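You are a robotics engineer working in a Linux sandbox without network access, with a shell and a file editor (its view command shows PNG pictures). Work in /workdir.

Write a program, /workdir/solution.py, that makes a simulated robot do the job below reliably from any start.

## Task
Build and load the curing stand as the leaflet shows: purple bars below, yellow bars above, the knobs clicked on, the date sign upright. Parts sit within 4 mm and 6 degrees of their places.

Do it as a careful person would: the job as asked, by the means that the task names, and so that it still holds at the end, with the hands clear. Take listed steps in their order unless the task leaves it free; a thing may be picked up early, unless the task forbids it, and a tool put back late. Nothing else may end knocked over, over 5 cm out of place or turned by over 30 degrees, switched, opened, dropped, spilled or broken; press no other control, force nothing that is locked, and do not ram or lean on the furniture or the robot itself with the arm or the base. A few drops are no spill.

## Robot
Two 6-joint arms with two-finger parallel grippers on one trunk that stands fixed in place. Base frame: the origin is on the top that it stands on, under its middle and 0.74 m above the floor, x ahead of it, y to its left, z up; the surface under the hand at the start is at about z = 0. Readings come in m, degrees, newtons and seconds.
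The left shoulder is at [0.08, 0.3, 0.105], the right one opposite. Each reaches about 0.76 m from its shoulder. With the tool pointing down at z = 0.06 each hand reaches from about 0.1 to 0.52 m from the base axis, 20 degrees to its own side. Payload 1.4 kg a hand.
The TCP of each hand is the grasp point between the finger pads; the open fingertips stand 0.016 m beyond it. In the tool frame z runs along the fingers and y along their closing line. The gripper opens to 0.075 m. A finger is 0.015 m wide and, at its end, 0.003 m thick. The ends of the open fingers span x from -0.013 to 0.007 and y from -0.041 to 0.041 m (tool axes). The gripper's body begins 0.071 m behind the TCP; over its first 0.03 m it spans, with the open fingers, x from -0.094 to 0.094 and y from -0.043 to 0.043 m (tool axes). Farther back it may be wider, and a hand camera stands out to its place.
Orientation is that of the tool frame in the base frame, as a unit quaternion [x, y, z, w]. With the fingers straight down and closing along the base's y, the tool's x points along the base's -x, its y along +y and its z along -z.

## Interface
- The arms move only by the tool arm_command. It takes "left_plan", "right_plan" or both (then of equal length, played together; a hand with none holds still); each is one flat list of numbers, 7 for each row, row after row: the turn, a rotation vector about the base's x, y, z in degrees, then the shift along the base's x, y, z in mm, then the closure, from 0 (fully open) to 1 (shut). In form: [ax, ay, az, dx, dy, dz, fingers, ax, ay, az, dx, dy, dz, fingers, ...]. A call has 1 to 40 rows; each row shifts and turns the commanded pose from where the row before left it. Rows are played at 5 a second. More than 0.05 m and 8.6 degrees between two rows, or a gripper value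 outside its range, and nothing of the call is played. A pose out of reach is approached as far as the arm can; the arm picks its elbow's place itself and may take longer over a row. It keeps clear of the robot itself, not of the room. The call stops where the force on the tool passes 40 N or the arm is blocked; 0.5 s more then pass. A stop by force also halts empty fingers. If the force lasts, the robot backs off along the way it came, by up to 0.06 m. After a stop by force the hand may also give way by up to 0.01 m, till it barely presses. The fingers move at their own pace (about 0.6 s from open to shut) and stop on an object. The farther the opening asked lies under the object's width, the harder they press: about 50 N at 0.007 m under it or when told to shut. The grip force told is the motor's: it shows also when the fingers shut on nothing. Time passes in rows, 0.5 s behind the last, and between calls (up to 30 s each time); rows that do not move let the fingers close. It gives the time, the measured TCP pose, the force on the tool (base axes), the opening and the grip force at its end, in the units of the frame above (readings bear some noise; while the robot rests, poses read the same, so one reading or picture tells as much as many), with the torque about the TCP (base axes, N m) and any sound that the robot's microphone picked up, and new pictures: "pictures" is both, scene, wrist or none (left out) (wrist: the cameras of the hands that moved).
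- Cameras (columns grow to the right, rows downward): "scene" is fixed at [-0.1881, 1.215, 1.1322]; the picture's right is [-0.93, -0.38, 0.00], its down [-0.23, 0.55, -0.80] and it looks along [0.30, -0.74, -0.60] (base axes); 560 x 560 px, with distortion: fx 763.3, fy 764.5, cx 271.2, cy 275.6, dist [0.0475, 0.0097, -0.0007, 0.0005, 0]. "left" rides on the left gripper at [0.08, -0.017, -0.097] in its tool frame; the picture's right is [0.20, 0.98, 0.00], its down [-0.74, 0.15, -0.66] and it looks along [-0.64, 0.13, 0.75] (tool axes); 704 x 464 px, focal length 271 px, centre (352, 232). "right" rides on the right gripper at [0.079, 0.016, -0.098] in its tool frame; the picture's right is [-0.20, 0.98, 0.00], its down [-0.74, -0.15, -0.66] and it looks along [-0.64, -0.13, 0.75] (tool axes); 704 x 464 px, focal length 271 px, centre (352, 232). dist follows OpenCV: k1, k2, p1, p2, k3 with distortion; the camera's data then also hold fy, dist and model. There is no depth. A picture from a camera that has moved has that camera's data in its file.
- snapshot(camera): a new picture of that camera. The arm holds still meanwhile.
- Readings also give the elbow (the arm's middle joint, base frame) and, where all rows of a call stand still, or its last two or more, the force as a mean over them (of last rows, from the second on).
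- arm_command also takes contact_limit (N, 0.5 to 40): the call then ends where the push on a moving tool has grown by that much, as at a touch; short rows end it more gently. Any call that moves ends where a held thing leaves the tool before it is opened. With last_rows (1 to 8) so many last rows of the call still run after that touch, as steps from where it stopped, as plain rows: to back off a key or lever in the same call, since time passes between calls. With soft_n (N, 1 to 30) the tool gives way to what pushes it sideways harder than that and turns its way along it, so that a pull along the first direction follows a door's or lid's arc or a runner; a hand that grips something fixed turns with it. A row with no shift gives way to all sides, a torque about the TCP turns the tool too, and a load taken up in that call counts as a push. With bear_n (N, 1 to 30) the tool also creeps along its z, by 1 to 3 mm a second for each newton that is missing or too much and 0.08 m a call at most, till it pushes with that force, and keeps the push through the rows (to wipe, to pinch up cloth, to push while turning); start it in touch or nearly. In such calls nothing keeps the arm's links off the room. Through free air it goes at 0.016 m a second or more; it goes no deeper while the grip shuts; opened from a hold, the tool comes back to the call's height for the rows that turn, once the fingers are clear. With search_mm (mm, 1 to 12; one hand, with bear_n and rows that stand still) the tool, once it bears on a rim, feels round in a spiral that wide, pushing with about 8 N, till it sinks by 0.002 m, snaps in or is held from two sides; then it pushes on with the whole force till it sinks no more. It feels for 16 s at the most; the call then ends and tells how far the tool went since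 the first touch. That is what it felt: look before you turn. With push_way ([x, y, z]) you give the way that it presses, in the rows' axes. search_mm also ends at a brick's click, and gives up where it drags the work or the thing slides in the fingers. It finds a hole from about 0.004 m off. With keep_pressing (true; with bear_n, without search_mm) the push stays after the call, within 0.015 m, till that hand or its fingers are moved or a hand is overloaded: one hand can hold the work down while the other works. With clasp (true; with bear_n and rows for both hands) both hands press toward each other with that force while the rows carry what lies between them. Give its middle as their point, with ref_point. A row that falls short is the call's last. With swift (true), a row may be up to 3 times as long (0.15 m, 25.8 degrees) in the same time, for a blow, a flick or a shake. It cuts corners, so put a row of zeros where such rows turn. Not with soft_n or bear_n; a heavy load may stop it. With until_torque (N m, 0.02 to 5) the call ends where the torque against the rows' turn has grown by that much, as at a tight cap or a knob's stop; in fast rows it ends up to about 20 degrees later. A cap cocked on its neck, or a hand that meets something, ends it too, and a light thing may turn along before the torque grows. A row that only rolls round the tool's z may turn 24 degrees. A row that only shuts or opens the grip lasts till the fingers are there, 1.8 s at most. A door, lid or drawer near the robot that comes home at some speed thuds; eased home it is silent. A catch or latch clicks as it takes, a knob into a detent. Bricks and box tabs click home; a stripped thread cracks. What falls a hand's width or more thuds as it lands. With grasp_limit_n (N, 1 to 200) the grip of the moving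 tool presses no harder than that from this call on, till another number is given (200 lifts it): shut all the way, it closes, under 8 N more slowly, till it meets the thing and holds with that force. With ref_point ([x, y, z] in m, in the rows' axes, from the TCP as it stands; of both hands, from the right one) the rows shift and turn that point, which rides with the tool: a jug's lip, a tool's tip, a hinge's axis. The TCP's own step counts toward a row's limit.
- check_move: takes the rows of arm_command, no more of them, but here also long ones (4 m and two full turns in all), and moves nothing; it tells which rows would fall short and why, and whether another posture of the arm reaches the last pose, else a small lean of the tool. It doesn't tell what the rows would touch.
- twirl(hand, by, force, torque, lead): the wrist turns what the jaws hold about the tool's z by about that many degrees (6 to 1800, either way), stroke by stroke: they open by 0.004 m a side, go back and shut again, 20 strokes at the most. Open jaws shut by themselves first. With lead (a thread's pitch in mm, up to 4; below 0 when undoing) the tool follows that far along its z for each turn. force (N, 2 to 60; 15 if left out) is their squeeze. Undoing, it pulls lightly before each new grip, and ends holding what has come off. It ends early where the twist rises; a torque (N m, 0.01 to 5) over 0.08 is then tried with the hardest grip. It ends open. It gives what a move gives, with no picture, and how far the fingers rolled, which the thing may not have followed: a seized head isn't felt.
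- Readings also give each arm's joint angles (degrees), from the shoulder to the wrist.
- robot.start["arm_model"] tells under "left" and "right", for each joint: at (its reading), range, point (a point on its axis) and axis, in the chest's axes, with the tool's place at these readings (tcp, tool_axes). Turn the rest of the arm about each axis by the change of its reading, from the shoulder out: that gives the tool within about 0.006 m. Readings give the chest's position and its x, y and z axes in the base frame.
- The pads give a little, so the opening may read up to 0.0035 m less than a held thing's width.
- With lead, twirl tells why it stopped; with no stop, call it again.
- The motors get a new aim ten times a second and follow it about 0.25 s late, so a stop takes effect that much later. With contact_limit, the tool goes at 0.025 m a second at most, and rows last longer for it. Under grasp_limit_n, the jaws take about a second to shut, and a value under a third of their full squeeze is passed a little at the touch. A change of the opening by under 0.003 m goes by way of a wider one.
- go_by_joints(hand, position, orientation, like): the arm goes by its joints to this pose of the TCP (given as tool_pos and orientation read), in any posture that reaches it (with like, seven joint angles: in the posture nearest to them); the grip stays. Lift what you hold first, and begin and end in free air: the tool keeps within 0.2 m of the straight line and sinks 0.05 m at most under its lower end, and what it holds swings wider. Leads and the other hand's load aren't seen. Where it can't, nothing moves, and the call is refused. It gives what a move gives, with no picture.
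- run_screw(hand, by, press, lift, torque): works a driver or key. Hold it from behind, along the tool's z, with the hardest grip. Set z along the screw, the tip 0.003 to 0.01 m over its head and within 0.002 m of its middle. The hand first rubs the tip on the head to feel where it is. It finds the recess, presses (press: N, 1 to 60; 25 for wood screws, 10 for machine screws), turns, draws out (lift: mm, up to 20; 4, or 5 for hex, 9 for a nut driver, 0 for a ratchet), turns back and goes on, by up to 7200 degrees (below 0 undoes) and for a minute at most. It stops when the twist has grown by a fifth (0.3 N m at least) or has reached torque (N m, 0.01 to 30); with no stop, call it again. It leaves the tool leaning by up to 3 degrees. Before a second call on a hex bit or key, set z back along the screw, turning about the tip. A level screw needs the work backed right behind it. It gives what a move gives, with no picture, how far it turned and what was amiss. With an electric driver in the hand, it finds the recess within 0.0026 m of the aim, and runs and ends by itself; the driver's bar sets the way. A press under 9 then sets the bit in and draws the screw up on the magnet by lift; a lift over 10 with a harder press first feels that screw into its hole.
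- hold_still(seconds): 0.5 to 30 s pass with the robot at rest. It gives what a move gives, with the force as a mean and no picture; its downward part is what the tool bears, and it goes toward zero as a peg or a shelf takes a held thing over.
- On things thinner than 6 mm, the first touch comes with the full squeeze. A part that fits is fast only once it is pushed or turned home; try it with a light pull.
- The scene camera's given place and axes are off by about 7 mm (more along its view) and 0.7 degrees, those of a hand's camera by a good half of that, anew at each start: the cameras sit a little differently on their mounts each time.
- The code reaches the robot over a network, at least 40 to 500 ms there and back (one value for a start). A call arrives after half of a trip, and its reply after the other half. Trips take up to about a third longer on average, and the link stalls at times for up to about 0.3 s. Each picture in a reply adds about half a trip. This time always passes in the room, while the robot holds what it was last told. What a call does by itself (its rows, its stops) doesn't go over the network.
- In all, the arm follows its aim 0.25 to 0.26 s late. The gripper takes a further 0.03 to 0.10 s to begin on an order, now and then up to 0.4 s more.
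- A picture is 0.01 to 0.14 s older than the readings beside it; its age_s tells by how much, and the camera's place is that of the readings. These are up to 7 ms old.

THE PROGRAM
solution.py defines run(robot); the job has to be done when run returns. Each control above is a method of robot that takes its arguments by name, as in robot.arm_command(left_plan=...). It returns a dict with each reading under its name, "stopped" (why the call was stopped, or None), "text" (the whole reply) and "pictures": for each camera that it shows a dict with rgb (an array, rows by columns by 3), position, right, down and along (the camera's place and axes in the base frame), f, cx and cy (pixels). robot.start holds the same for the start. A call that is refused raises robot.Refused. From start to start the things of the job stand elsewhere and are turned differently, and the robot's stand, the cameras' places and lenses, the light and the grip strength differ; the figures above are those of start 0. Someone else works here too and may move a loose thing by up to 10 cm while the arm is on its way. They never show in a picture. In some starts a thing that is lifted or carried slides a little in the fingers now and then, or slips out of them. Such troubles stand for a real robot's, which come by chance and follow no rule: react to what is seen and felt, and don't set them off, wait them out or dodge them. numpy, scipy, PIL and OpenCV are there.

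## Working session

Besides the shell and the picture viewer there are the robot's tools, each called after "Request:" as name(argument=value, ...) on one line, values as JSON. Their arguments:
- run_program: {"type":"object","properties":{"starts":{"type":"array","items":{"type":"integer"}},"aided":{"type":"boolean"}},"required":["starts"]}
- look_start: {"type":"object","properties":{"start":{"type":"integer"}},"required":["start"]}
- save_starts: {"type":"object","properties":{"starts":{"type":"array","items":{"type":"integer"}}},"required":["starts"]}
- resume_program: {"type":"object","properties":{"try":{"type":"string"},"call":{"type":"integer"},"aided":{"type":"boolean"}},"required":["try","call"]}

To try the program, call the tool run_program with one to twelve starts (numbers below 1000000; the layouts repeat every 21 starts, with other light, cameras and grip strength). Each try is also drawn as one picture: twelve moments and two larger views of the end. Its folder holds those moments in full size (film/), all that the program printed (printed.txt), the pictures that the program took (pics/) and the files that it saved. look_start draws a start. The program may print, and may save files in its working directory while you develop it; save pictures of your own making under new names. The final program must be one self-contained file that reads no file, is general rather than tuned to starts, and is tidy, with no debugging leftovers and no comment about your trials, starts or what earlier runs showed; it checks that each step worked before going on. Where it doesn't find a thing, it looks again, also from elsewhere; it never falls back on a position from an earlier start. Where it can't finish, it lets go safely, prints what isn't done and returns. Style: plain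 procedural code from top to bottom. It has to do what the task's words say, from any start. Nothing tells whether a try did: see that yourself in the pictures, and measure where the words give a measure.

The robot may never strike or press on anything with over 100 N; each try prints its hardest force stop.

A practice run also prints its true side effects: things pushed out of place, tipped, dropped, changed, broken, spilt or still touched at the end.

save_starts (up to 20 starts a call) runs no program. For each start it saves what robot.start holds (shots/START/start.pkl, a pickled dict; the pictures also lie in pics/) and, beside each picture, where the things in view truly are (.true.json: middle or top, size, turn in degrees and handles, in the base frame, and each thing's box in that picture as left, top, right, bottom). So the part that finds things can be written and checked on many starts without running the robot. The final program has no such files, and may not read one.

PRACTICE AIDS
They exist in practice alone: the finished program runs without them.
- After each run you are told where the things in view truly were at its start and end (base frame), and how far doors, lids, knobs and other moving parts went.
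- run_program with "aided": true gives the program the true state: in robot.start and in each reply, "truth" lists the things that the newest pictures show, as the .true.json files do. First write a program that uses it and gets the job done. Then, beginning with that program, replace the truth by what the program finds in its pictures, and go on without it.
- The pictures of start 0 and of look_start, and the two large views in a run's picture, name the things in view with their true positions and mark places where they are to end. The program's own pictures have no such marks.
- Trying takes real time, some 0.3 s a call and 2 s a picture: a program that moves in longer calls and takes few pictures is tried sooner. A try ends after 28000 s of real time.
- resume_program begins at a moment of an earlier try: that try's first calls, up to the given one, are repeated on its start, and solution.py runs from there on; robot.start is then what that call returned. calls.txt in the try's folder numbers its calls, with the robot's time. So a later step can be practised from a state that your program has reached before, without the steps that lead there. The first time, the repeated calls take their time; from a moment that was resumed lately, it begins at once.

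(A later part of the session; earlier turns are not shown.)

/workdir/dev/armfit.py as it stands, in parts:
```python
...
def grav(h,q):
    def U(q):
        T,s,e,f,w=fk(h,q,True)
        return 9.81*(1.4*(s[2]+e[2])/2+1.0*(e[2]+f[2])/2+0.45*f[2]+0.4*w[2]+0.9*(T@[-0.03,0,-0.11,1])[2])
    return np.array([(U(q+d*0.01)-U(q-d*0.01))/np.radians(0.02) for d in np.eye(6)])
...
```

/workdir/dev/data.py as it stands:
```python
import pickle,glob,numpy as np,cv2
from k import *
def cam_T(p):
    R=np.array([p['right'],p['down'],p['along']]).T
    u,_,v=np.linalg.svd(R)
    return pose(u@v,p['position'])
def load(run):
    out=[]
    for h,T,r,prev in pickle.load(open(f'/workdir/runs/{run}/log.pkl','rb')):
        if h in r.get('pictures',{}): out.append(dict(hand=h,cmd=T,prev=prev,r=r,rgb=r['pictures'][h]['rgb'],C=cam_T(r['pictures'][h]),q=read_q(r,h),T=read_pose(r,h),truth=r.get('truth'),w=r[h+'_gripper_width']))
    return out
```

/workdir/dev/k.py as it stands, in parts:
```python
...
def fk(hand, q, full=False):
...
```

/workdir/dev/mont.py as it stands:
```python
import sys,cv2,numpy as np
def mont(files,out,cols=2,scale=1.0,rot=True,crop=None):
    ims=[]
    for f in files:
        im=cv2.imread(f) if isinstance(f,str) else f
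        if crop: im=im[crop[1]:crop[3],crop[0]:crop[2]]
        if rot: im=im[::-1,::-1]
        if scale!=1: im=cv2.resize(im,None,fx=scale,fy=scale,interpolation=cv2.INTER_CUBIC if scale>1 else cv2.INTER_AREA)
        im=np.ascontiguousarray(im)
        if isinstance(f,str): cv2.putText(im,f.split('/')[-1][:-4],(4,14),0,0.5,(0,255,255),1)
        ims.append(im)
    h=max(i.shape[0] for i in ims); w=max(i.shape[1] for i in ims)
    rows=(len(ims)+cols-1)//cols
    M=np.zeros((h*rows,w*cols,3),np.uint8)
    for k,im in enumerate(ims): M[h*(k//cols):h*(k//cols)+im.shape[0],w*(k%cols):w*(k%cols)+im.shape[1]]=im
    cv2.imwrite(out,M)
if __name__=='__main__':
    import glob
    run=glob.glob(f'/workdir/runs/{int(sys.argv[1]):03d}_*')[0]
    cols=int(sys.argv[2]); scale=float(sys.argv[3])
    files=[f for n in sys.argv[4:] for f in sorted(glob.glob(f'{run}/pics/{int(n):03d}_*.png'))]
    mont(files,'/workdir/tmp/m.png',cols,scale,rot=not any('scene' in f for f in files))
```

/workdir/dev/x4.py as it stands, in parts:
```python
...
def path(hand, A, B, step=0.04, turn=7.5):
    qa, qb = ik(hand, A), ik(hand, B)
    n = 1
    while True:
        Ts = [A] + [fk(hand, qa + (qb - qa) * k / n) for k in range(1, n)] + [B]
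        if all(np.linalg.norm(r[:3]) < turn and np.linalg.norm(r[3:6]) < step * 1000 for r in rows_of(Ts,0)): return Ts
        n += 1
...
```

Request:
run_program(starts=[21,22,24,25,26,29,30,32], aided=true)

```text
start 21: the program ran to its end; ended at 244 s after 80 calls; force stops 0; side effects: none; picture: runs/007_start21/film.png
truly, at the start (base frame, m): curing stand base middle [0.237, -0.069, 0.013], turned -12.0 degrees; slatted deck middle [0.455, -0.07, 0.009], turned -90.0 degrees; corner post middle [0.391, -0.279, 0.069], turned -84.0 degrees; corner post middle [0.396, -0.328, 0.069], turned -84.0 degrees; corner post middle [0.402, -0.378, 0.069], turned -84.0 degrees; corner post middle [0.407, -0.428, 0.069], turned -84.0 degrees; new lavender soap bar middle [0.306, 0.077, 0.03], turned 24.0 degrees; new lavender soap bar middle [0.093, 0.132, 0.03], turned 101.0 degrees; new lavender soap bar middle [0.265, 0.245, 0.03], turned -32.0 degrees; new lavender soap bar middle [0.162, 0.252, 0.03], turned -36.0 degrees; new calendula soap bar middle [0.293, -0.301, 0.03], turned 157.0 degrees; new calendula soap bar middle [0.158, -0.37, 0.03], turned 98.0 degrees; new calendula soap bar middle [0.523, -0.405, 0.03], turned -85.0 degrees; new calendula soap bar middle [0.275, -0.446, 0.03], turned -142.0 degrees; date sign middle [0.479, 0.241, 0.031], turned -79.0 degrees; post knob middle [0.411, 0.258, 0.011], turned 144.0 degrees
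truly, at the end (base frame, m): curing stand base middle [0.237, -0.069, 0.013], turned -12.0 degrees; slatted deck middle [0.455, -0.07, 0.009], turned -90.0 degrees; corner post middle [0.391, -0.279, 0.069], turned -84.0 degrees; corner post middle [0.396, -0.328, 0.069], turned -84.0 degrees; corner post middle [0.402, -0.378, 0.069], turned -84.0 degrees; corner post middle [0.407, -0.428, 0.069], turned -84.0 degrees; new lavender soap bar middle [0.306, 0.077, 0.03], turned 24.0 degrees; new lavender soap bar middle [0.093, 0.132, 0.03], turned 101.0 degrees; new lavender soap bar middle [0.265, 0.245, 0.03], turned -32.0 degrees; new lavender soap bar middle [0.162, 0.252, 0.03], turned -36.0 degrees; new calendula soap bar middle [0.293, -0.301, 0.03], turned 157.0 degrees; new calendula soap bar middle [0.158, -0.37, 0.03], turned 98.0 degrees; new calendula soap bar middle [0.523, -0.405, 0.03], turned -85.0 degrees; new calendula soap bar middle [0.275, -0.446, 0.03], turned -142.0 degrees; date sign middle [0.479, 0.241, 0.031], turned -79.0 degrees; post knob middle [0.411, 0.258, 0.011], turned 144.0 degrees

start 22: the program ran to its end; ended at 255 s after 80 calls; force stops 0; side effects: none; picture: runs/007_start22/film.png
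truly, at the start (base frame, m): curing stand base middle [0.304, -0.123, 0.013], turned -93.0 degrees; slatted deck middle [0.455, -0.12, 0.009], turned -90.0 degrees; corner post middle [0.39, -0.352, 0.069], turned -92.0 degrees; corner post middle [0.388, -0.402, 0.069], turned -92.0 degrees; corner post middle [0.386, -0.452, 0.069], turned -92.0 degrees; corner post middle [0.385, -0.502, 0.069], turned -92.0 degrees; new lavender soap bar middle [0.102, 0.092, 0.03], turned 104.0 degrees; new lavender soap bar middle [0.24, 0.118, 0.03], turned -176.0 degrees; new lavender soap bar middle [0.4, 0.117, 0.03], turned 11.0 degrees; new lavender soap bar middle [0.371, 0.307, 0.03], turned 169.0 degrees; new calendula soap bar middle [0.18, -0.364, 0.03], turned -53.0 degrees; new calendula soap bar middle [0.593, -0.267, 0.03], turned -46.0 degrees; new calendula soap bar middle [0.121, -0.528, 0.03], turned 43.0 degrees; date sign middle [0.291, 0.196, 0.031], turned -83.0 degrees; post knob middle [0.18, -0.035, 0.011], turned -93.0 degrees; post knob middle [0.349, 0.169, 0.011], turned -151.0 degrees
truly, at the end (base frame, m): curing stand base middle [0.304, -0.123, 0.013], turned -93.0 degrees; slatted deck middle [0.455, -0.12, 0.009], turned -90.0 degrees; corner post middle [0.39, -0.352, 0.069], turned -92.0 degrees; corner post middle [0.388, -0.402, 0.069], turned -92.0 degrees; corner post middle [0.386, -0.452, 0.069], turned -92.0 degrees; corner post middle [0.385, -0.502, 0.069], turned -92.0 degrees; new lavender soap bar middle [0.102, 0.092, 0.03], turned 104.0 degrees; new lavender soap bar middle [0.24, 0.118, 0.03], turned -176.0 degrees; new lavender soap bar middle [0.4, 0.117, 0.03], turned 11.0 degrees; new lavender soap bar middle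 [0.371, 0.307, 0.03], turned 169.0 degrees; new calendula soap bar middle [0.18, -0.364, 0.03], turned -53.0 degrees; new calendula soap bar middle [0.11, -0.19, 0.03], turned 126.0 degrees; new calendula soap bar middle [0.593, -0.267, 0.03], turned -46.0 degrees; new calendula soap bar middle [0.121, -0.528, 0.03], turned 43.0 degrees; date sign middle [0.291, 0.196, 0.031], turned -83.0 degrees; post knob middle [0.349, 0.169, 0.011], turned -151.0 degrees

start 24: the program ran to its end; ended at 257 s after 80 calls; force stops 0; side effects: none; picture: runs/007_start24/film.png
truly, at the start (base frame, m): curing stand base middle [0.169, 0.027, 0.013], turned -102.0 degrees; slatted deck middle [0.455, 0.03, 0.009], turned -90.0 degrees; corner post middle [0.394, -0.154, 0.069], turned -93.0 degrees; corner post middle [0.391, -0.204, 0.069], turned -93.0 degrees; corner post middle [0.388, -0.254, 0.069], turned -93.0 degrees; corner post middle [0.385, -0.304, 0.069], turned -93.0 degrees; new lavender soap bar middle [0.319, 0.217, 0.03], turned 8.0 degrees; new lavender soap bar middle [0.319, 0.293, 0.03], turned 50.0 degrees; new lavender soap bar middle [0.329, 0.09, 0.03], turned 109.0 degrees; new lavender soap bar middle [0.186, 0.366, 0.03], turned -10.0 degrees; new calendula soap bar middle [0.582, -0.138, 0.03], turned 150.0 degrees; new calendula soap bar middle [0.348, -0.065, 0.03], turned 72.0 degrees; new calendula soap bar middle [0.256, -0.238, 0.03], turned -27.0 degrees; new calendula soap bar middle [0.28, -0.159, 0.03], turned 4.0 degrees; date sign middle [0.317, 0.418, 0.031], turned -107.0 degrees; post knob middle [0.591, 0.004, 0.011], turned 113.0 degrees
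truly, at the end (base frame, m): curing stand base middle [0.169, 0.027, 0.013], turned -102.0 degrees; slatted deck middle [0.455, 0.03, 0.009], turned -90.0 degrees; corner post middle [0.394, -0.154, 0.069], turned -93.0 degrees; corner post middle [0.391, -0.204, 0.069], turned -93.0 degrees; corner post middle [0.388, -0.254, 0.069], turned -93.0 degrees; corner post middle [0.385, -0.304, 0.069], turned -93.0 degrees; new lavender soap bar middle [0.319, 0.217, 0.03], turned 8.0 degrees; new lavender soap bar middle [0.319, 0.293, 0.03], turned 50.0 degrees; new lavender soap bar middle [0.329, 0.09, 0.03], turned 109.0 degrees; new lavender soap bar middle [0.186, 0.366, 0.03], turned -10.0 degrees; new calendula soap bar middle [0.582, -0.138, 0.03], turned 150.0 degrees; new calendula soap bar middle [0.348, -0.065, 0.03], turned 72.0 degrees; new calendula soap bar middle [0.256, -0.238, 0.03], turned -27.0 degrees; new calendula soap bar middle [0.28, -0.159, 0.03], turned 4.0 degrees; date sign middle [0.317, 0.418, 0.031], turned -107.0 degrees; post knob middle [0.591, 0.004, 0.011], turned 113.0 degrees

start 25: the program ran to its end; ended at 252 s after 80 calls; force stops 0; side effects: none; picture: runs/007_start25/film.png
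truly, at the start (base frame, m): curing stand base middle [0.302, 0.203, 0.013], turned -89.0 degrees; slatted deck middle [0.448, 0.237, 0.009], turned 89.0 degrees; corner post middle [0.494, 0.047, 0.069], turned -109.0 degrees; corner post middle [0.478, 0.0, 0.069], turned -109.0 degrees; corner post middle [0.463, -0.048, 0.069], turned -109.0 degrees; corner post middle [0.447, -0.095, 0.069], turned -109.0 degrees; new lavender soap bar middle [0.413, 0.431, 0.03], turned 6.0 degrees; new lavender soap bar middle [0.265, 0.524, 0.03], turned -156.0 degrees; new lavender soap bar middle [0.171, 0.609, 0.03], turned -2.0 degrees; new lavender soap bar middle [0.049, 0.495, 0.03], turned -107.0 degrees; new calendula soap bar middle [0.234, 0.034, 0.03], turned 2.0 degrees; new calendula soap bar middle [0.319, -0.053, 0.03], turned -154.0 degrees; new calendula soap bar middle [0.124, -0.083, 0.03], turned 101.0 degrees; new calendula soap bar middle [0.215, -0.047, 0.03], turned -106.0 degrees; date sign middle [0.479, 0.515, 0.031], turned -74.0 degrees; post knob middle [0.265, 0.451, 0.011], turned -97.0 degrees
truly, at the end (base frame, m): curing stand base middle [0.302, 0.203, 0.013], turned -89.0 degrees; slatted deck middle [0.448, 0.237, 0.009], turned 89.0 degrees; corner post middle [0.494, 0.047, 0.069], turned -109.0 degrees; corner post middle [0.478, 0.0, 0.069], turned -109.0 degrees; corner post middle [0.463, -0.048, 0.069], turned -109.0 degrees; corner post middle [0.447, -0.095, 0.069], turned -109.0 degrees; new lavender soap bar middle [0.413, 0.431, 0.03], turned 6.0 degrees; new lavender soap bar middle [0.265, 0.524, 0.03], turned -156.0 degrees; new lavender soap bar middle [0.171, 0.609, 0.03], turned -2.0 degrees; new lavender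 soap bar middle [0.049, 0.495, 0.03], turned -107.0 degrees; new calendula soap bar middle [0.234, 0.034, 0.03], turned 2.0 degrees; new calendula soap bar middle [0.319, -0.053, 0.03], turned -154.0 degrees; new calendula soap bar middle [0.124, -0.083, 0.03], turned 101.0 degrees; new calendula soap bar middle [0.215, -0.047, 0.03], turned -106.0 degrees; date sign middle [0.479, 0.515, 0.031], turned -74.0 degrees; post knob middle [0.265, 0.451, 0.011], turned -97.0 degrees

start 26: the program ran to its end; ended at 240 s after 80 calls; force stops 0; side effects: none; picture: runs/007_start26/film.png
truly, at the start (base frame, m): curing stand base middle [0.304, -0.119, 0.013], turned -85.0 degrees; slatted deck middle [0.455, -0.12, 0.009], turned -90.0 degrees; corner post middle [0.399, -0.351, 0.069], turned -95.0 degrees; corner post middle [0.396, -0.401, 0.069], turned -95.0 degrees; corner post middle [0.392, -0.451, 0.069], turned -95.0 degrees; corner post middle [0.388, -0.501, 0.069], turned -95.0 degrees; new lavender soap bar middle [0.251, 0.115, 0.03], turned 81.0 degrees; new lavender soap bar middle [0.47, 0.115, 0.03], turned 124.0 degrees; new lavender soap bar middle [0.437, 0.324, 0.03], turned -51.0 degrees; new lavender soap bar middle [0.304, 0.274, 0.03], turned -33.0 degrees; new calendula soap bar middle [0.173, -0.117, 0.03], turned -72.0 degrees; new calendula soap bar middle [0.194, -0.406, 0.03], turned 170.0 degrees; new calendula soap bar middle [0.505, -0.449, 0.03], turned 178.0 degrees; new calendula soap bar middle [0.284, -0.539, 0.03], turned 1.0 degrees; date sign middle [0.394, 0.227, 0.031], turned -93.0 degrees; post knob middle [0.086, -0.041, 0.011], turned 129.0 degrees
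truly, at the end (base frame, m): curing stand base middle [0.304, -0.119, 0.013], turned -85.0 degrees; slatted deck middle [0.455, -0.12, 0.009], turned -90.0 degrees; corner post middle [0.399, -0.351, 0.069], turned -95.0 degrees; corner post middle [0.396, -0.401, 0.069], turned -95.0 degrees; corner post middle [0.392, -0.451, 0.069], turned -95.0 degrees; corner post middle [0.388, -0.501, 0.069], turned -95.0 degrees; new lavender soap bar middle [0.251, 0.115, 0.03], turned 81.0 degrees; new lavender soap bar middle [0.47, 0.115, 0.03], turned 124.0 degrees; new lavender soap bar middle [0.437, 0.324, 0.03], turned -51.0 degrees; new lavender soap bar middle [0.304, 0.274, 0.03], turned -33.0 degrees; new calendula soap bar middle [0.173, -0.117, 0.03], turned -72.0 degrees; new calendula soap bar middle [0.194, -0.406, 0.03], turned 170.0 degrees; new calendula soap bar middle [0.505, -0.449, 0.03], turned 178.0 degrees; new calendula soap bar middle [0.284, -0.539, 0.03], turned 1.0 degrees; date sign middle [0.394, 0.227, 0.031], turned -93.0 degrees; post knob middle [0.086, -0.041, 0.011], turned 129.0 degrees

start 29: the program ran to its end; ended at 240 s after 80 calls; force stops 0; side effects: none; picture: runs/007_start29/film.png
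truly, at the start (base frame, m): curing stand base middle [0.307, 0.184, 0.013], turned -91.0 degrees; slatted deck middle [0.455, 0.18, 0.009], turned -90.0 degrees; corner post middle [0.4, -0.01, 0.069], turned -90.0 degrees; corner post middle [0.4, -0.06, 0.069], turned -90.0 degrees; corner post middle [0.4, -0.11, 0.069], turned -90.0 degrees; corner post middle [0.4, -0.16, 0.069], turned -90.0 degrees; new lavender soap bar middle [0.304, 0.351, 0.03], turned 2.0 degrees; new lavender soap bar middle [0.177, 0.388, 0.03], turned 4.0 degrees; new lavender soap bar middle [0.13, 0.513, 0.03], turned 66.0 degrees; new lavender soap bar middle [0.418, 0.395, 0.03], turned -74.0 degrees; new calendula soap bar middle [0.621, 0.06, 0.03], turned 29.0 degrees; new calendula soap bar middle [0.307, -0.054, 0.03], turned -7.0 degrees; new calendula soap bar middle [0.181, 0.103, 0.03], turned -79.0 degrees; date sign middle [0.44, 0.529, 0.031], turned -88.0 degrees; post knob middle [0.467, 0.597, 0.011], turned 69.0 degrees; post knob middle [0.358, 0.528, 0.011], turned 113.0 degrees
truly, at the end (base frame, m): curing stand base middle [0.307, 0.184, 0.013], turned -91.0 degrees; slatted deck middle [0.455, 0.18, 0.009], turned -90.0 degrees; corner post middle [0.4, -0.01, 0.069], turned -90.0 degrees; corner post middle [0.4, -0.06, 0.069], turned -90.0 degrees; corner post middle [0.4, -0.11, 0.069], turned -90.0 degrees; corner post middle [0.4, -0.16, 0.069], turned -90.0 degrees; new lavender soap bar middle [0.304, 0.351, 0.03], turned 2.0 degrees; new lavender soap bar middle [0.177, 0.388, 0.03], turned 4.0 degrees; new lavender soap bar middle [0.13, 0.513, 0.03], turned 66.0 degrees; new lavender soap bar middle [0.418, 0.395, 0.03], turned -74.0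 degrees; new calendula soap bar middle [0.621, 0.06, 0.03], turned 29.0 degrees; new calendula soap bar middle [0.307, -0.054, 0.03], turned -7.0 degrees; new calendula soap bar middle [0.181, 0.103, 0.03], turned -79.0 degrees; new calendula soap bar middle [0.111, -0.041, 0.03], turned 141.0 degrees; date sign middle [0.44, 0.529, 0.031], turned -88.0 degrees; post knob middle [0.467, 0.597, 0.011], turned 69.0 degrees

start 30: the simulator could not run this start; take another

start 32: the program ran to its end; ended at 252 s after 80 calls; force stops 0; side effects: none; picture: runs/007_start32/film.png
truly, at the start (base frame, m): curing stand base middle [0.211, 0.331, 0.013], turned -96.0 degrees; slatted deck middle [0.398, 0.306, 0.009], turned -91.0 degrees; corner post middle [0.362, 0.096, 0.069], turned -104.0 degrees; corner post middle [0.349, 0.047, 0.069], turned -104.0 degrees; corner post middle [0.337, -0.001, 0.069], turned -104.0 degrees; corner post middle [0.324, -0.049, 0.069], turned -104.0 degrees; new lavender soap bar middle [0.138, 0.568, 0.03], turned -167.0 degrees; new lavender soap bar middle [0.242, 0.591, 0.03], turned -57.0 degrees; new lavender soap bar middle [-0.013, 0.522, 0.03], turned -80.0 degrees; new lavender soap bar middle [0.339, 0.562, 0.03], turned -99.0 degrees; new calendula soap bar middle [0.188, -0.076, 0.03], turned -21.0 degrees; new calendula soap bar middle [0.108, 0.085, 0.03], turned -27.0 degrees; new calendula soap bar middle [0.131, 0.003, 0.03], turned 14.0 degrees; new calendula soap bar middle [0.574, 0.139, 0.03], turned -121.0 degrees; date sign middle [0.28, 0.708, 0.031], turned -82.0 degrees; post knob middle [0.415, 0.526, 0.011], turned 123.0 degrees
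truly, at the end (base frame, m): curing stand base middle [0.211, 0.331, 0.013], turned -96.0 degrees; slatted deck middle [0.398, 0.306, 0.009], turned -91.0 degrees; corner post middle [0.362, 0.096, 0.069], turned -104.0 degrees; corner post middle [0.349, 0.047, 0.069], turned -104.0 degrees; corner post middle [0.337, -0.001, 0.069], turned -104.0 degrees; corner post middle [0.324, -0.049, 0.069], turned -104.0 degrees; new lavender soap bar middle [0.138, 0.568, 0.03], turned -167.0 degrees; new lavender soap bar middle [0.242, 0.591, 0.03], turned -57.0 degrees; new lavender soap bar middle [-0.013, 0.522, 0.03], turned -80.0 degrees; new lavender soap bar middle [0.339, 0.562, 0.03], turned -99.0 degrees; new calendula soap bar middle [0.188, -0.076, 0.03], turned -21.0 degrees; new calendula soap bar middle [0.108, 0.085, 0.03], turned -27.0 degrees; new calendula soap bar middle [0.131, 0.003, 0.03], turned 14.0 degrees; new calendula soap bar middle [0.574, 0.139, 0.03], turned -121.0 degrees; date sign middle [0.28, 0.708, 0.031], turned -82.0 degrees; post knob middle [0.415, 0.526, 0.011], turned 123.0 degrees
```

```bash
cd /workdir/dev; python - <<'E'
from data import *
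np.set_printoptions(precision=2,suppress=True,linewidth=200)
R={}
for f in sorted(glob.glob('../runs/007_*/fine.pkl')):
    O=pickle.load(open(f,'rb'))
    for k in range(0,len(O),5):
        m,h=O[k][:2]; e=np.array([o[3] for o in O[k:k+5]]); p=np.array([fk(h,o[2]+o[3])[:3,3]-fk(h,o[2])[:3,3] for o in O[k:k+5]])*1000
        R.setdefault(m,[]).append((e.mean(0),e.std(0,ddof=1),p.mean(0),p.std(0,ddof=1)))
for m,v in R.items():
    v=[np.array(x) for x in zip(*v)]
    print(m,'mean',v[0].mean(0),'+-',v[0].std(0),'rep',np.sqrt((v[1]**2).mean(0)),'| mm bias rms',np.sqrt((v[2]**2).mean(0)),'rep',np.sqrt((v[3]**2).mean(0)))
E
```

```text
A mean [ 0.27 -0.36  0.44  0.39  0.3   0.28] +- [0.1  0.11 0.15 0.15 0.11 0.09] rep [0.16 0.16 0.21 0.17 0.18 0.18] | mm bias rms [3.32 1.38 1.13] rep [0.68 0.57 0.56]
A2 mean [ 0.24 -0.34  0.43  0.39  0.4   0.28] +- [0.1  0.08 0.11 0.12 0.11 0.09] rep [0.15 0.19 0.24 0.19 0.18 0.17] | mm bias rms [3.1  1.62 1.12] rep [0.58 0.39 0.58]
B mean [ 0.04  0.03  0.08  0.02  0.02 -0.01] +- [0.06 0.08 0.12 0.07 0.1  0.05] rep [0.1  0.12 0.16 0.1  0.13 0.15] | mm bias rms [0.48 0.18 0.74] rep [0.56 0.4  0.44]
C mean [0.06 0.   0.07 0.03 0.09 0.07] +- [0.09 0.12 0.15 0.11 0.09 0.12] rep [0.14 0.14 0.18 0.13 0.15 0.2 ] | mm bias rms [0.46 0.42 0.72] rep [0.6  0.58 0.55]
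D mean [ 0.03  0.12 -0.06  0.04  0.03  0.01] +- [0.1  0.11 0.17 0.12 0.12 0.1 ] rep [0.11 0.11 0.16 0.14 0.11 0.13] | mm bias rms [0.43 0.39 0.61] rep [0.47 0.5  0.44]
```

```bash
cd /workdir/dev
python - <<'E'
from data import *
from mont import mont
D=load('006_start2')
r=D[20]['r']; print({k:v for k,v in r.items() if k not in('pictures','truth','text') and 'left' not in k}); print({k:v for k,v in r['pictures']['right'].items() if k!='rgb'}); print(r['text'][:1500])
mont([d['rgb'][:,:,::-1] for d in [D[33],D[34],D[37],D[39]]],'../tmp/m.png',2,1.2)
E
```

```text
{'stopped': None, 't': 92.5, 'right_tool_pos': [0.4009, -0.1488, 0.1722], 'right_orientation': [0.723, -0.679, 0.048, -0.115], 'right_ft_force': [0.6, -0.4, 0.6], 'right_mean force': [1.46, 0.44, 0.22], 'right_ft_torque': [0.0, 0.04, -0.03], 'right_gripper_width': 0.0742, 'right_grip_force': 0.0, 'right_joint angles': [30.7, 13.8, 0.0, 79.1, 72.9, 91.6, -63.2], 'right_elbow': [0.131, -0.2581, 0.3609], "right joints allow a turn about the tool's z of": [190.0, -50.0], 'chest position': [-0.0002, 0.0002, 0.1051], 'chest axes': [[1.0, 0.0, 0.0], [0.0, 1.0, 0.0], [0.0, 0.0, 1.0]]}
{'position': array([ 0.3695, -0.2381,  0.2572]), 'right': array([-0.9666,  0.1507, -0.2075]), 'down': array([-0.0528,  0.6748,  0.7361]), 'along': array([ 0.2509,  0.7224, -0.6443]), 'f': 270.8, 'cx': 352.0, 'cy': 232.0, 'age_s': 0.035}
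t: 92.5
left_tool_pos: [0.2637, 0.3746, 0.2701]
left_orientation: [-0.166, 0.947, 0.051, 0.27]
left_ft_force: [-0.6, -0.4, -0.1]
left_mean force: [-0.12, -0.18, -0.23]
left_ft_torque: [0.02, -0.07, 0.02]
left_gripper_width: 0.0746
left_grip_force: 0.0
left_joint angles: [-19.8, -21.7, 0.0, 89.8, 80.0, 90.5, -0.1]
left_elbow: [-0.0129, 0.274, 0.3499]
right_tool_pos: [0.4009, -0.1488, 0.1722]
right_orientation: [0.723, -0.679, 0.048, -0.115]
right_ft_force: [0.6, -0.4, 0.6]
right_mean force: [1.46, 0.44, 0.22]
right_ft_torque: [0.0, 0.04, -0.03]
right_gripper_width: 0.0742
right_grip_force: 0.0
right_joint angles: [30.7, 13.8, 0.0, 79.1, 72.9, 91.6, -63.2]
right_elbow: [0.131, -0.2581, 0.3609]
right joints allow a turn about the tool's z of: [190.0, -50.0]
chest position: [-0.0002, 0.0002, 0.1051]
chest axes: [[1.0, 0.0, 0.0], [0.0, 1.0, 0.0], [0.0, 0.0, 1.0]]
```

View /workdir/tmp/m.png

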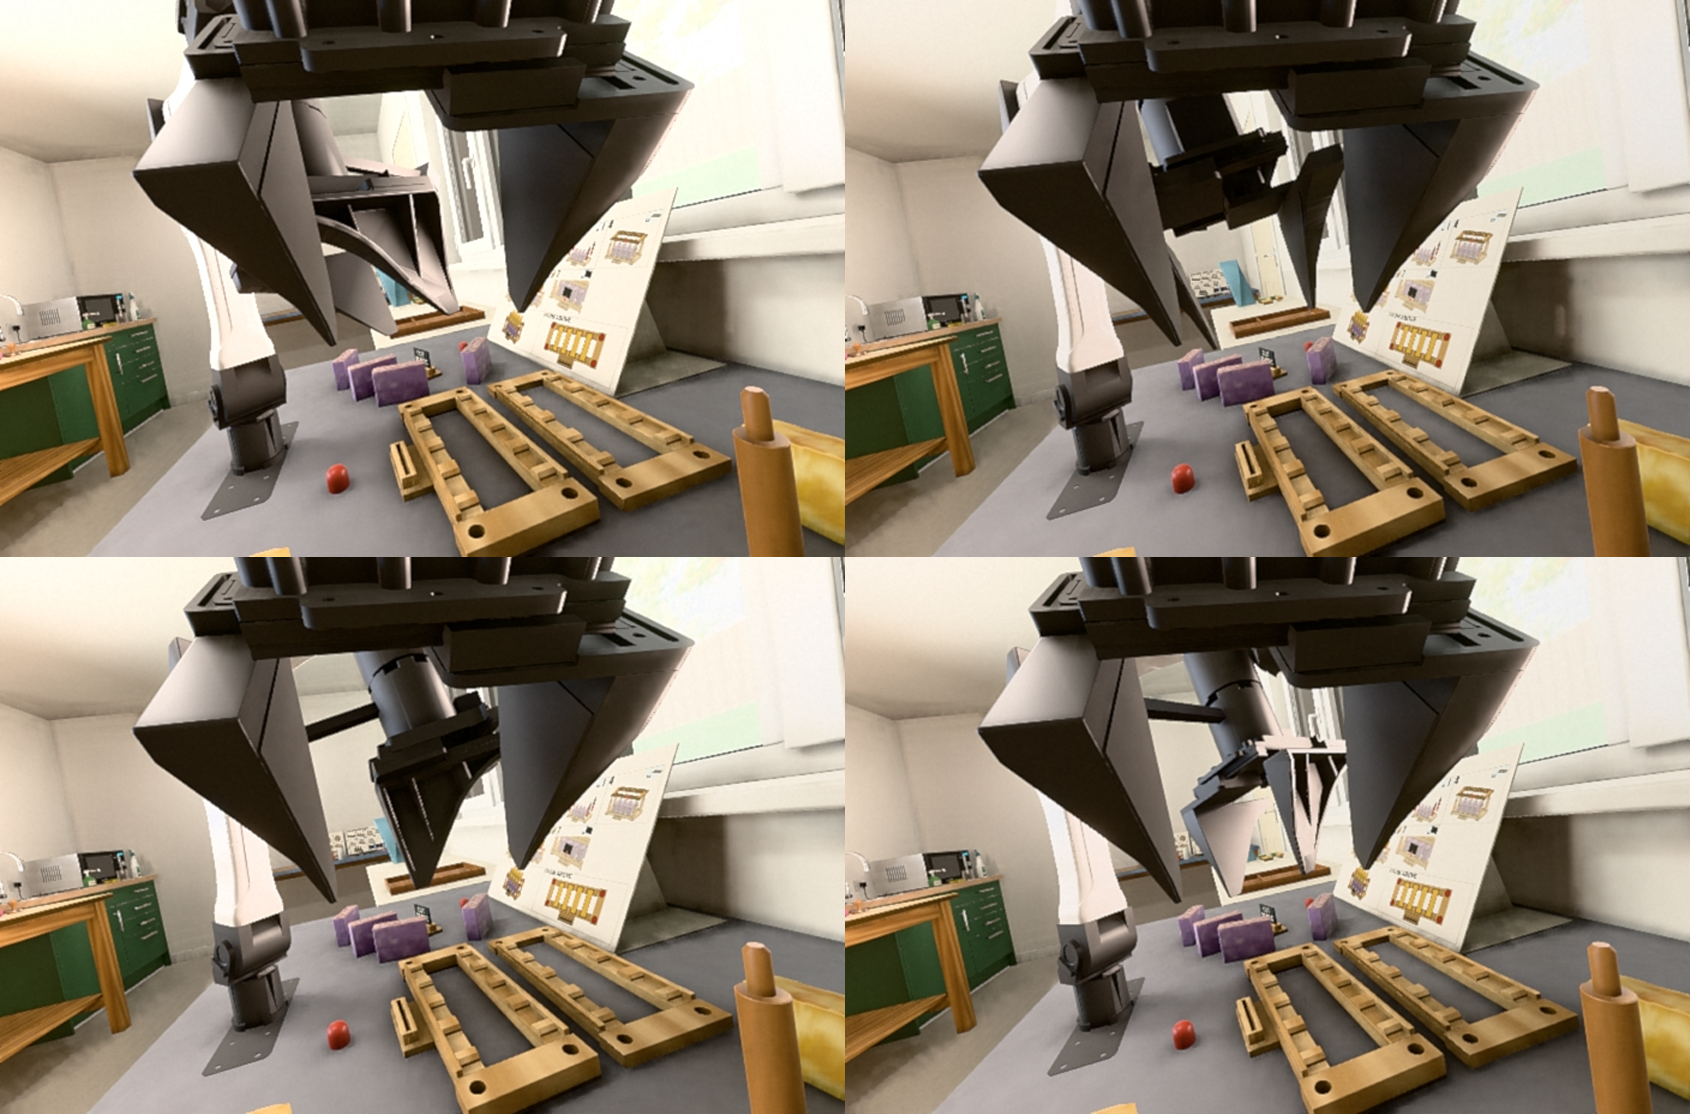

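```bash
mkdir -p /workdir/src && cd /workdir/src && cat > s1_arm.py <<'E'
"""Builds and loads the soap curing stand with two arms and their hand cameras.

The program calibrates both arms on a survey of the table, finds the parts by colour and by
their edges, and then follows the leaflet: purple bars, posts, deck, knobs, yellow bars, sign.
Lengths are in m (the drawings of the parts in mm), angles in degrees, poses are 4 x 4 matrices.
"""
import cv2
import numpy as np
from scipy.spatial import ConvexHull
from scipy.spatial.transform import Rotation

# ---------------------------------------------------------------- poses

X, Y, Z = 0, 1, 2
RANDOM = np.random.default_rng(0)


def turn(axis, degrees):
    angle = np.radians(degrees)
    T = np.zeros(np.shape(angle) + (4, 4)) + np.eye(4)
    i, j = (axis + 1) % 3, (axis + 2) % 3
    T[..., i, i] = T[..., j, j] = np.cos(angle)
    T[..., j, i], T[..., i, j] = np.sin(angle), -np.sin(angle)
    return T


def shift(x, y, z):
    T = np.zeros(np.broadcast(x, y, z).shape + (4, 4)) + np.eye(4)
    T[..., 0, 3], T[..., 1, 3], T[..., 2, 3] = x, y, z
    return T


def inv(T):
    return np.linalg.inv(T)


def apply(T, points):
    return points @ np.swapaxes(T[..., :3, :3], -1, -2) + T[..., None, :3, 3]


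def unit(v):
    return v / np.maximum(np.linalg.norm(v, axis=-1, keepdims=True), 1e-12)


def moved(T, step):
    """T turned about its own origin by step[:3] (radians, base axes) and shifted by step[3:]."""
    out = shift(*(T[:3, 3] + step[3:]))
    out[:3, :3] = Rotation.from_rotvec(step[:3]).as_matrix() @ T[:3, :3]
    return out


def step_between(A, B):
    return np.r_[Rotation.from_matrix(B[:3, :3] @ A[:3, :3].T).as_rotvec(), B[:3, 3] - A[:3, 3]]


def spread(tilt, yaw, across, height):
    """Standard deviations of a step, from degrees and mm."""
    return np.r_[np.radians([tilt, tilt, yaw]), np.array([across, across, height]) / 1000]


# ---------------------------------------------------------------- the arms

SIDE = {"left": 1.0, "right": -1.0}
SENSE = {"left": np.array([-1.0, 1, 1, 1, 1, 1]), "right": np.array([1.0, 1, 1, 1, -1, -1])}
ZERO = np.array([0.0, 0, 90, 90, 90, 0])
LOW = np.array([-148.0, -88, 2, -88, 2, -118])
HIGH = np.array([173.0, 118, 175, 88, 178, 118])
DOWN = turn(Y, 180)
FLANGE = shift(-0.044, 0, -0.1663) @ DOWN
GIVE = np.array([0, 0.045, 0.14, 0.35, 1.0, 0])  # degrees that a joint bends for each N m
ARMS = {}  # for each hand: joint offsets, camera mount, last command, last reading, load


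def arm_frames(hand, q):
    """Shoulder, elbow, forearm's end, wrist and tool for joint angles q."""
    a = (np.asarray(q, float) - ZERO) * SENSE[hand]
    shoulder = shift(0.06, 0.3 * SIDE[hand], 0.105) @ turn(Z, a[..., 0]) @ shift(0.02, 0, 0)
    elbow = shoulder @ turn(Y, a[..., 1]) @ shift(0, 0, 0.264)
    forearm = elbow @ turn(Y, a[..., 2]) @ shift(0.245, 0, 0.06)
    wrist = forearm @ turn(Y, a[..., 3]) @ shift(0, 0, -0.074)
    return shoulder, elbow, forearm, wrist, wrist @ turn(X, a[..., 4]) @ turn(Z, a[..., 5]) @ FLANGE


def tool_of(hand, q):
    return arm_frames(hand, q)[-1]


def joints_of(hand, T):
    """Joint angles for tool poses T; NaN where they are out of reach."""
    wrist = T @ inv(FLANGE)
    w = wrist[..., :3, 3] - [0.06, 0.3 * SIDE[hand], 0.105]
    swing = np.arctan2(w[..., 1], w[..., 0])
    M = turn(Z, -np.degrees(swing)) @ wrist
    pitch = np.arctan2(M[..., 0, 2], M[..., 2, 2])
    u = np.hypot(w[..., 0], w[..., 1]) - 0.02 + 0.074 * np.sin(pitch)
    v = w[..., 2] + 0.074 * np.cos(pitch)
    upper, lower = 0.264, np.hypot(0.245, 0.06)
    cosine = (u * u + v * v - upper**2 - lower**2) / (2 * upper * lower)
    bend = np.arccos(np.where(np.abs(cosine) <= 1, cosine, np.nan))
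    lift = np.arctan2(u, v) - np.arctan2(lower * np.sin(bend), upper + lower * np.cos(bend))
    fold = bend - np.arctan2(0.245, 0.06)
    sway, roll = -np.arcsin(np.clip(M[..., 1, 2], -1, 1)), np.arctan2(M[..., 1, 0], M[..., 1, 1])
    return np.degrees(np.stack([swing, lift, fold, pitch - lift - fold, sway, roll], -1)) * SENSE[hand] + ZERO


def sag(hand, q):
    """How far the joints bend under the arm's own weight; the readings do not show it."""
    frames = arm_frames(hand, q)
    points = [F[..., :3, 3] for F in frames[:4]] + [(frames[4] @ [-0.03, 0, -0.11, 1])[..., :3]]
    masses = [0.7, 1.2, 0.95, 0.4, 0.9]
    torque = np.zeros(np.shape(q))
    for k in range(4):
        axis = frames[k][..., :3, X if k == 3 else Y]
        lever = sum(m * (p - points[k]) for m, p in zip(masses[k + 1:], points[k + 1:]))
        torque[..., k + 1] = -9.81 * np.cross(axis, lever)[..., Z]
    return GIVE * torque * SENSE[hand]


def true_joints(hand, read):
    return read + ARMS[hand]["offsets"] + sag(hand, read)


def read_joints(hand, true):
    rough = true - ARMS[hand]["offsets"]
    return rough - sag(hand, rough)


def room(hand, q):
    """Degrees left to the nearest joint limit, for true joint angles q."""
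    read = read_joints(hand, q)
    return np.nan_to_num(np.minimum(read - LOW, HIGH - read).min(-1), nan=-99.0)


def told_tool(reply, hand):
    T = shift(*reply[hand + "_tool_pos"])
    T[:3, :3] = Rotation.from_quat(reply[hand + "_orientation"]).as_matrix()
    return T


def told_camera(picture):
    C = shift(*picture["position"])
    C[:3, :3] = Rotation.from_matrix(np.c_[picture["right"], picture["down"], picture["along"]]).as_matrix()
    return C


def told_joints(reply, hand):
    """The joint angles that agree best with the rounded angles and the tool's finer position."""
    q = np.array(reply[hand + "_joint angles"])[[0, 1, 3, 4, 5, 6]]
    T = tool_of(hand, q)
    weight = 1 / spread(0.07, 0.07, 0.15, 0.15)
    J = np.array([step_between(T, B) for B in tool_of(hand, q + 0.01 * np.eye(6))]).T * weight[:, None] / 0.01
    return q + np.linalg.solve(J.T @ J + np.eye(6) / 0.04**2, J.T @ (step_between(T, told_tool(reply, hand)) * weight))
E
cd ../dev; cat > ld.py <<'E'
import sys,pickle,glob; sys.path.insert(0,'/workdir/src')
import numpy as np
np.set_printoptions(precision=2,suppress=True,linewidth=200)
def replies(run):
    return [(h,r) for h,T,r,prev in pickle.load(open(f'/workdir/runs/{run}/log.pkl','rb')) if h in r.get('pictures',{})]
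SURV=['006_start2']+sorted(f.split('/')[-1] for f in glob.glob('/workdir/runs/007_*') if glob.glob(f+'/log.pkl'))
E
python - <<'E'
from ld import *
from s1_arm import *
import armfit
R=replies('006_start2')
for hand in SIDE:
  L=[r for h,r in R if h==hand]
  qj=np.array([np.array(r[hand+'_joint angles'])[[0,1,3,4,5,6]] for r in L]); qi=np.array([joints_of(hand,told_tool(r,hand)) for r in L]); qb=np.array([told_joints(r,hand) for r in L])
  print((qj-qi).mean(0),(qj-qi).std(0))
  for q in (qj,qi,qb):
    M=[inv(tool_of(hand,a))@told_camera(r['pictures'][hand]) for a,r in zip(q,L)]
    e=np.array([step_between(M[0],m) for m in M]); print(np.degrees(e[:,:3]).std(0),e[:,3:].std(0)*1000)
  print(sag(hand,qb[3]),-armfit.grav(hand,qb[3])*GIVE)
E
```

```text
[ 0.01  0.    0.   -0.    0.02  0.01] [0.04 0.07 0.07 0.07 0.06 0.07]
[0.04 0.06 0.05] [0.25 0.25 0.13]
[0.06 0.07 0.04] [0.21 0.27 0.2 ]
[0.04 0.05 0.04] [0.23 0.23 0.14]
[-0.    0.16  0.8   0.06  0.37  0.  ] [-0.    0.16  0.8   0.06  0.37  0.  ]
[-0.03 -0.01  0.01 -0.   -0.03 -0.02] [0.05 0.06 0.08 0.06 0.05 0.06]
[0.04 0.05 0.06] [0.53 0.62 0.38]
[0.05 0.06 0.04] [0.51 0.61 0.42]
[0.04 0.04 0.04] [0.49 0.6  0.37]
[ 0.    0.17  0.8   0.06  0.37 -0.  ] [-0.    0.17  0.8   0.06  0.37  0.  ]
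```

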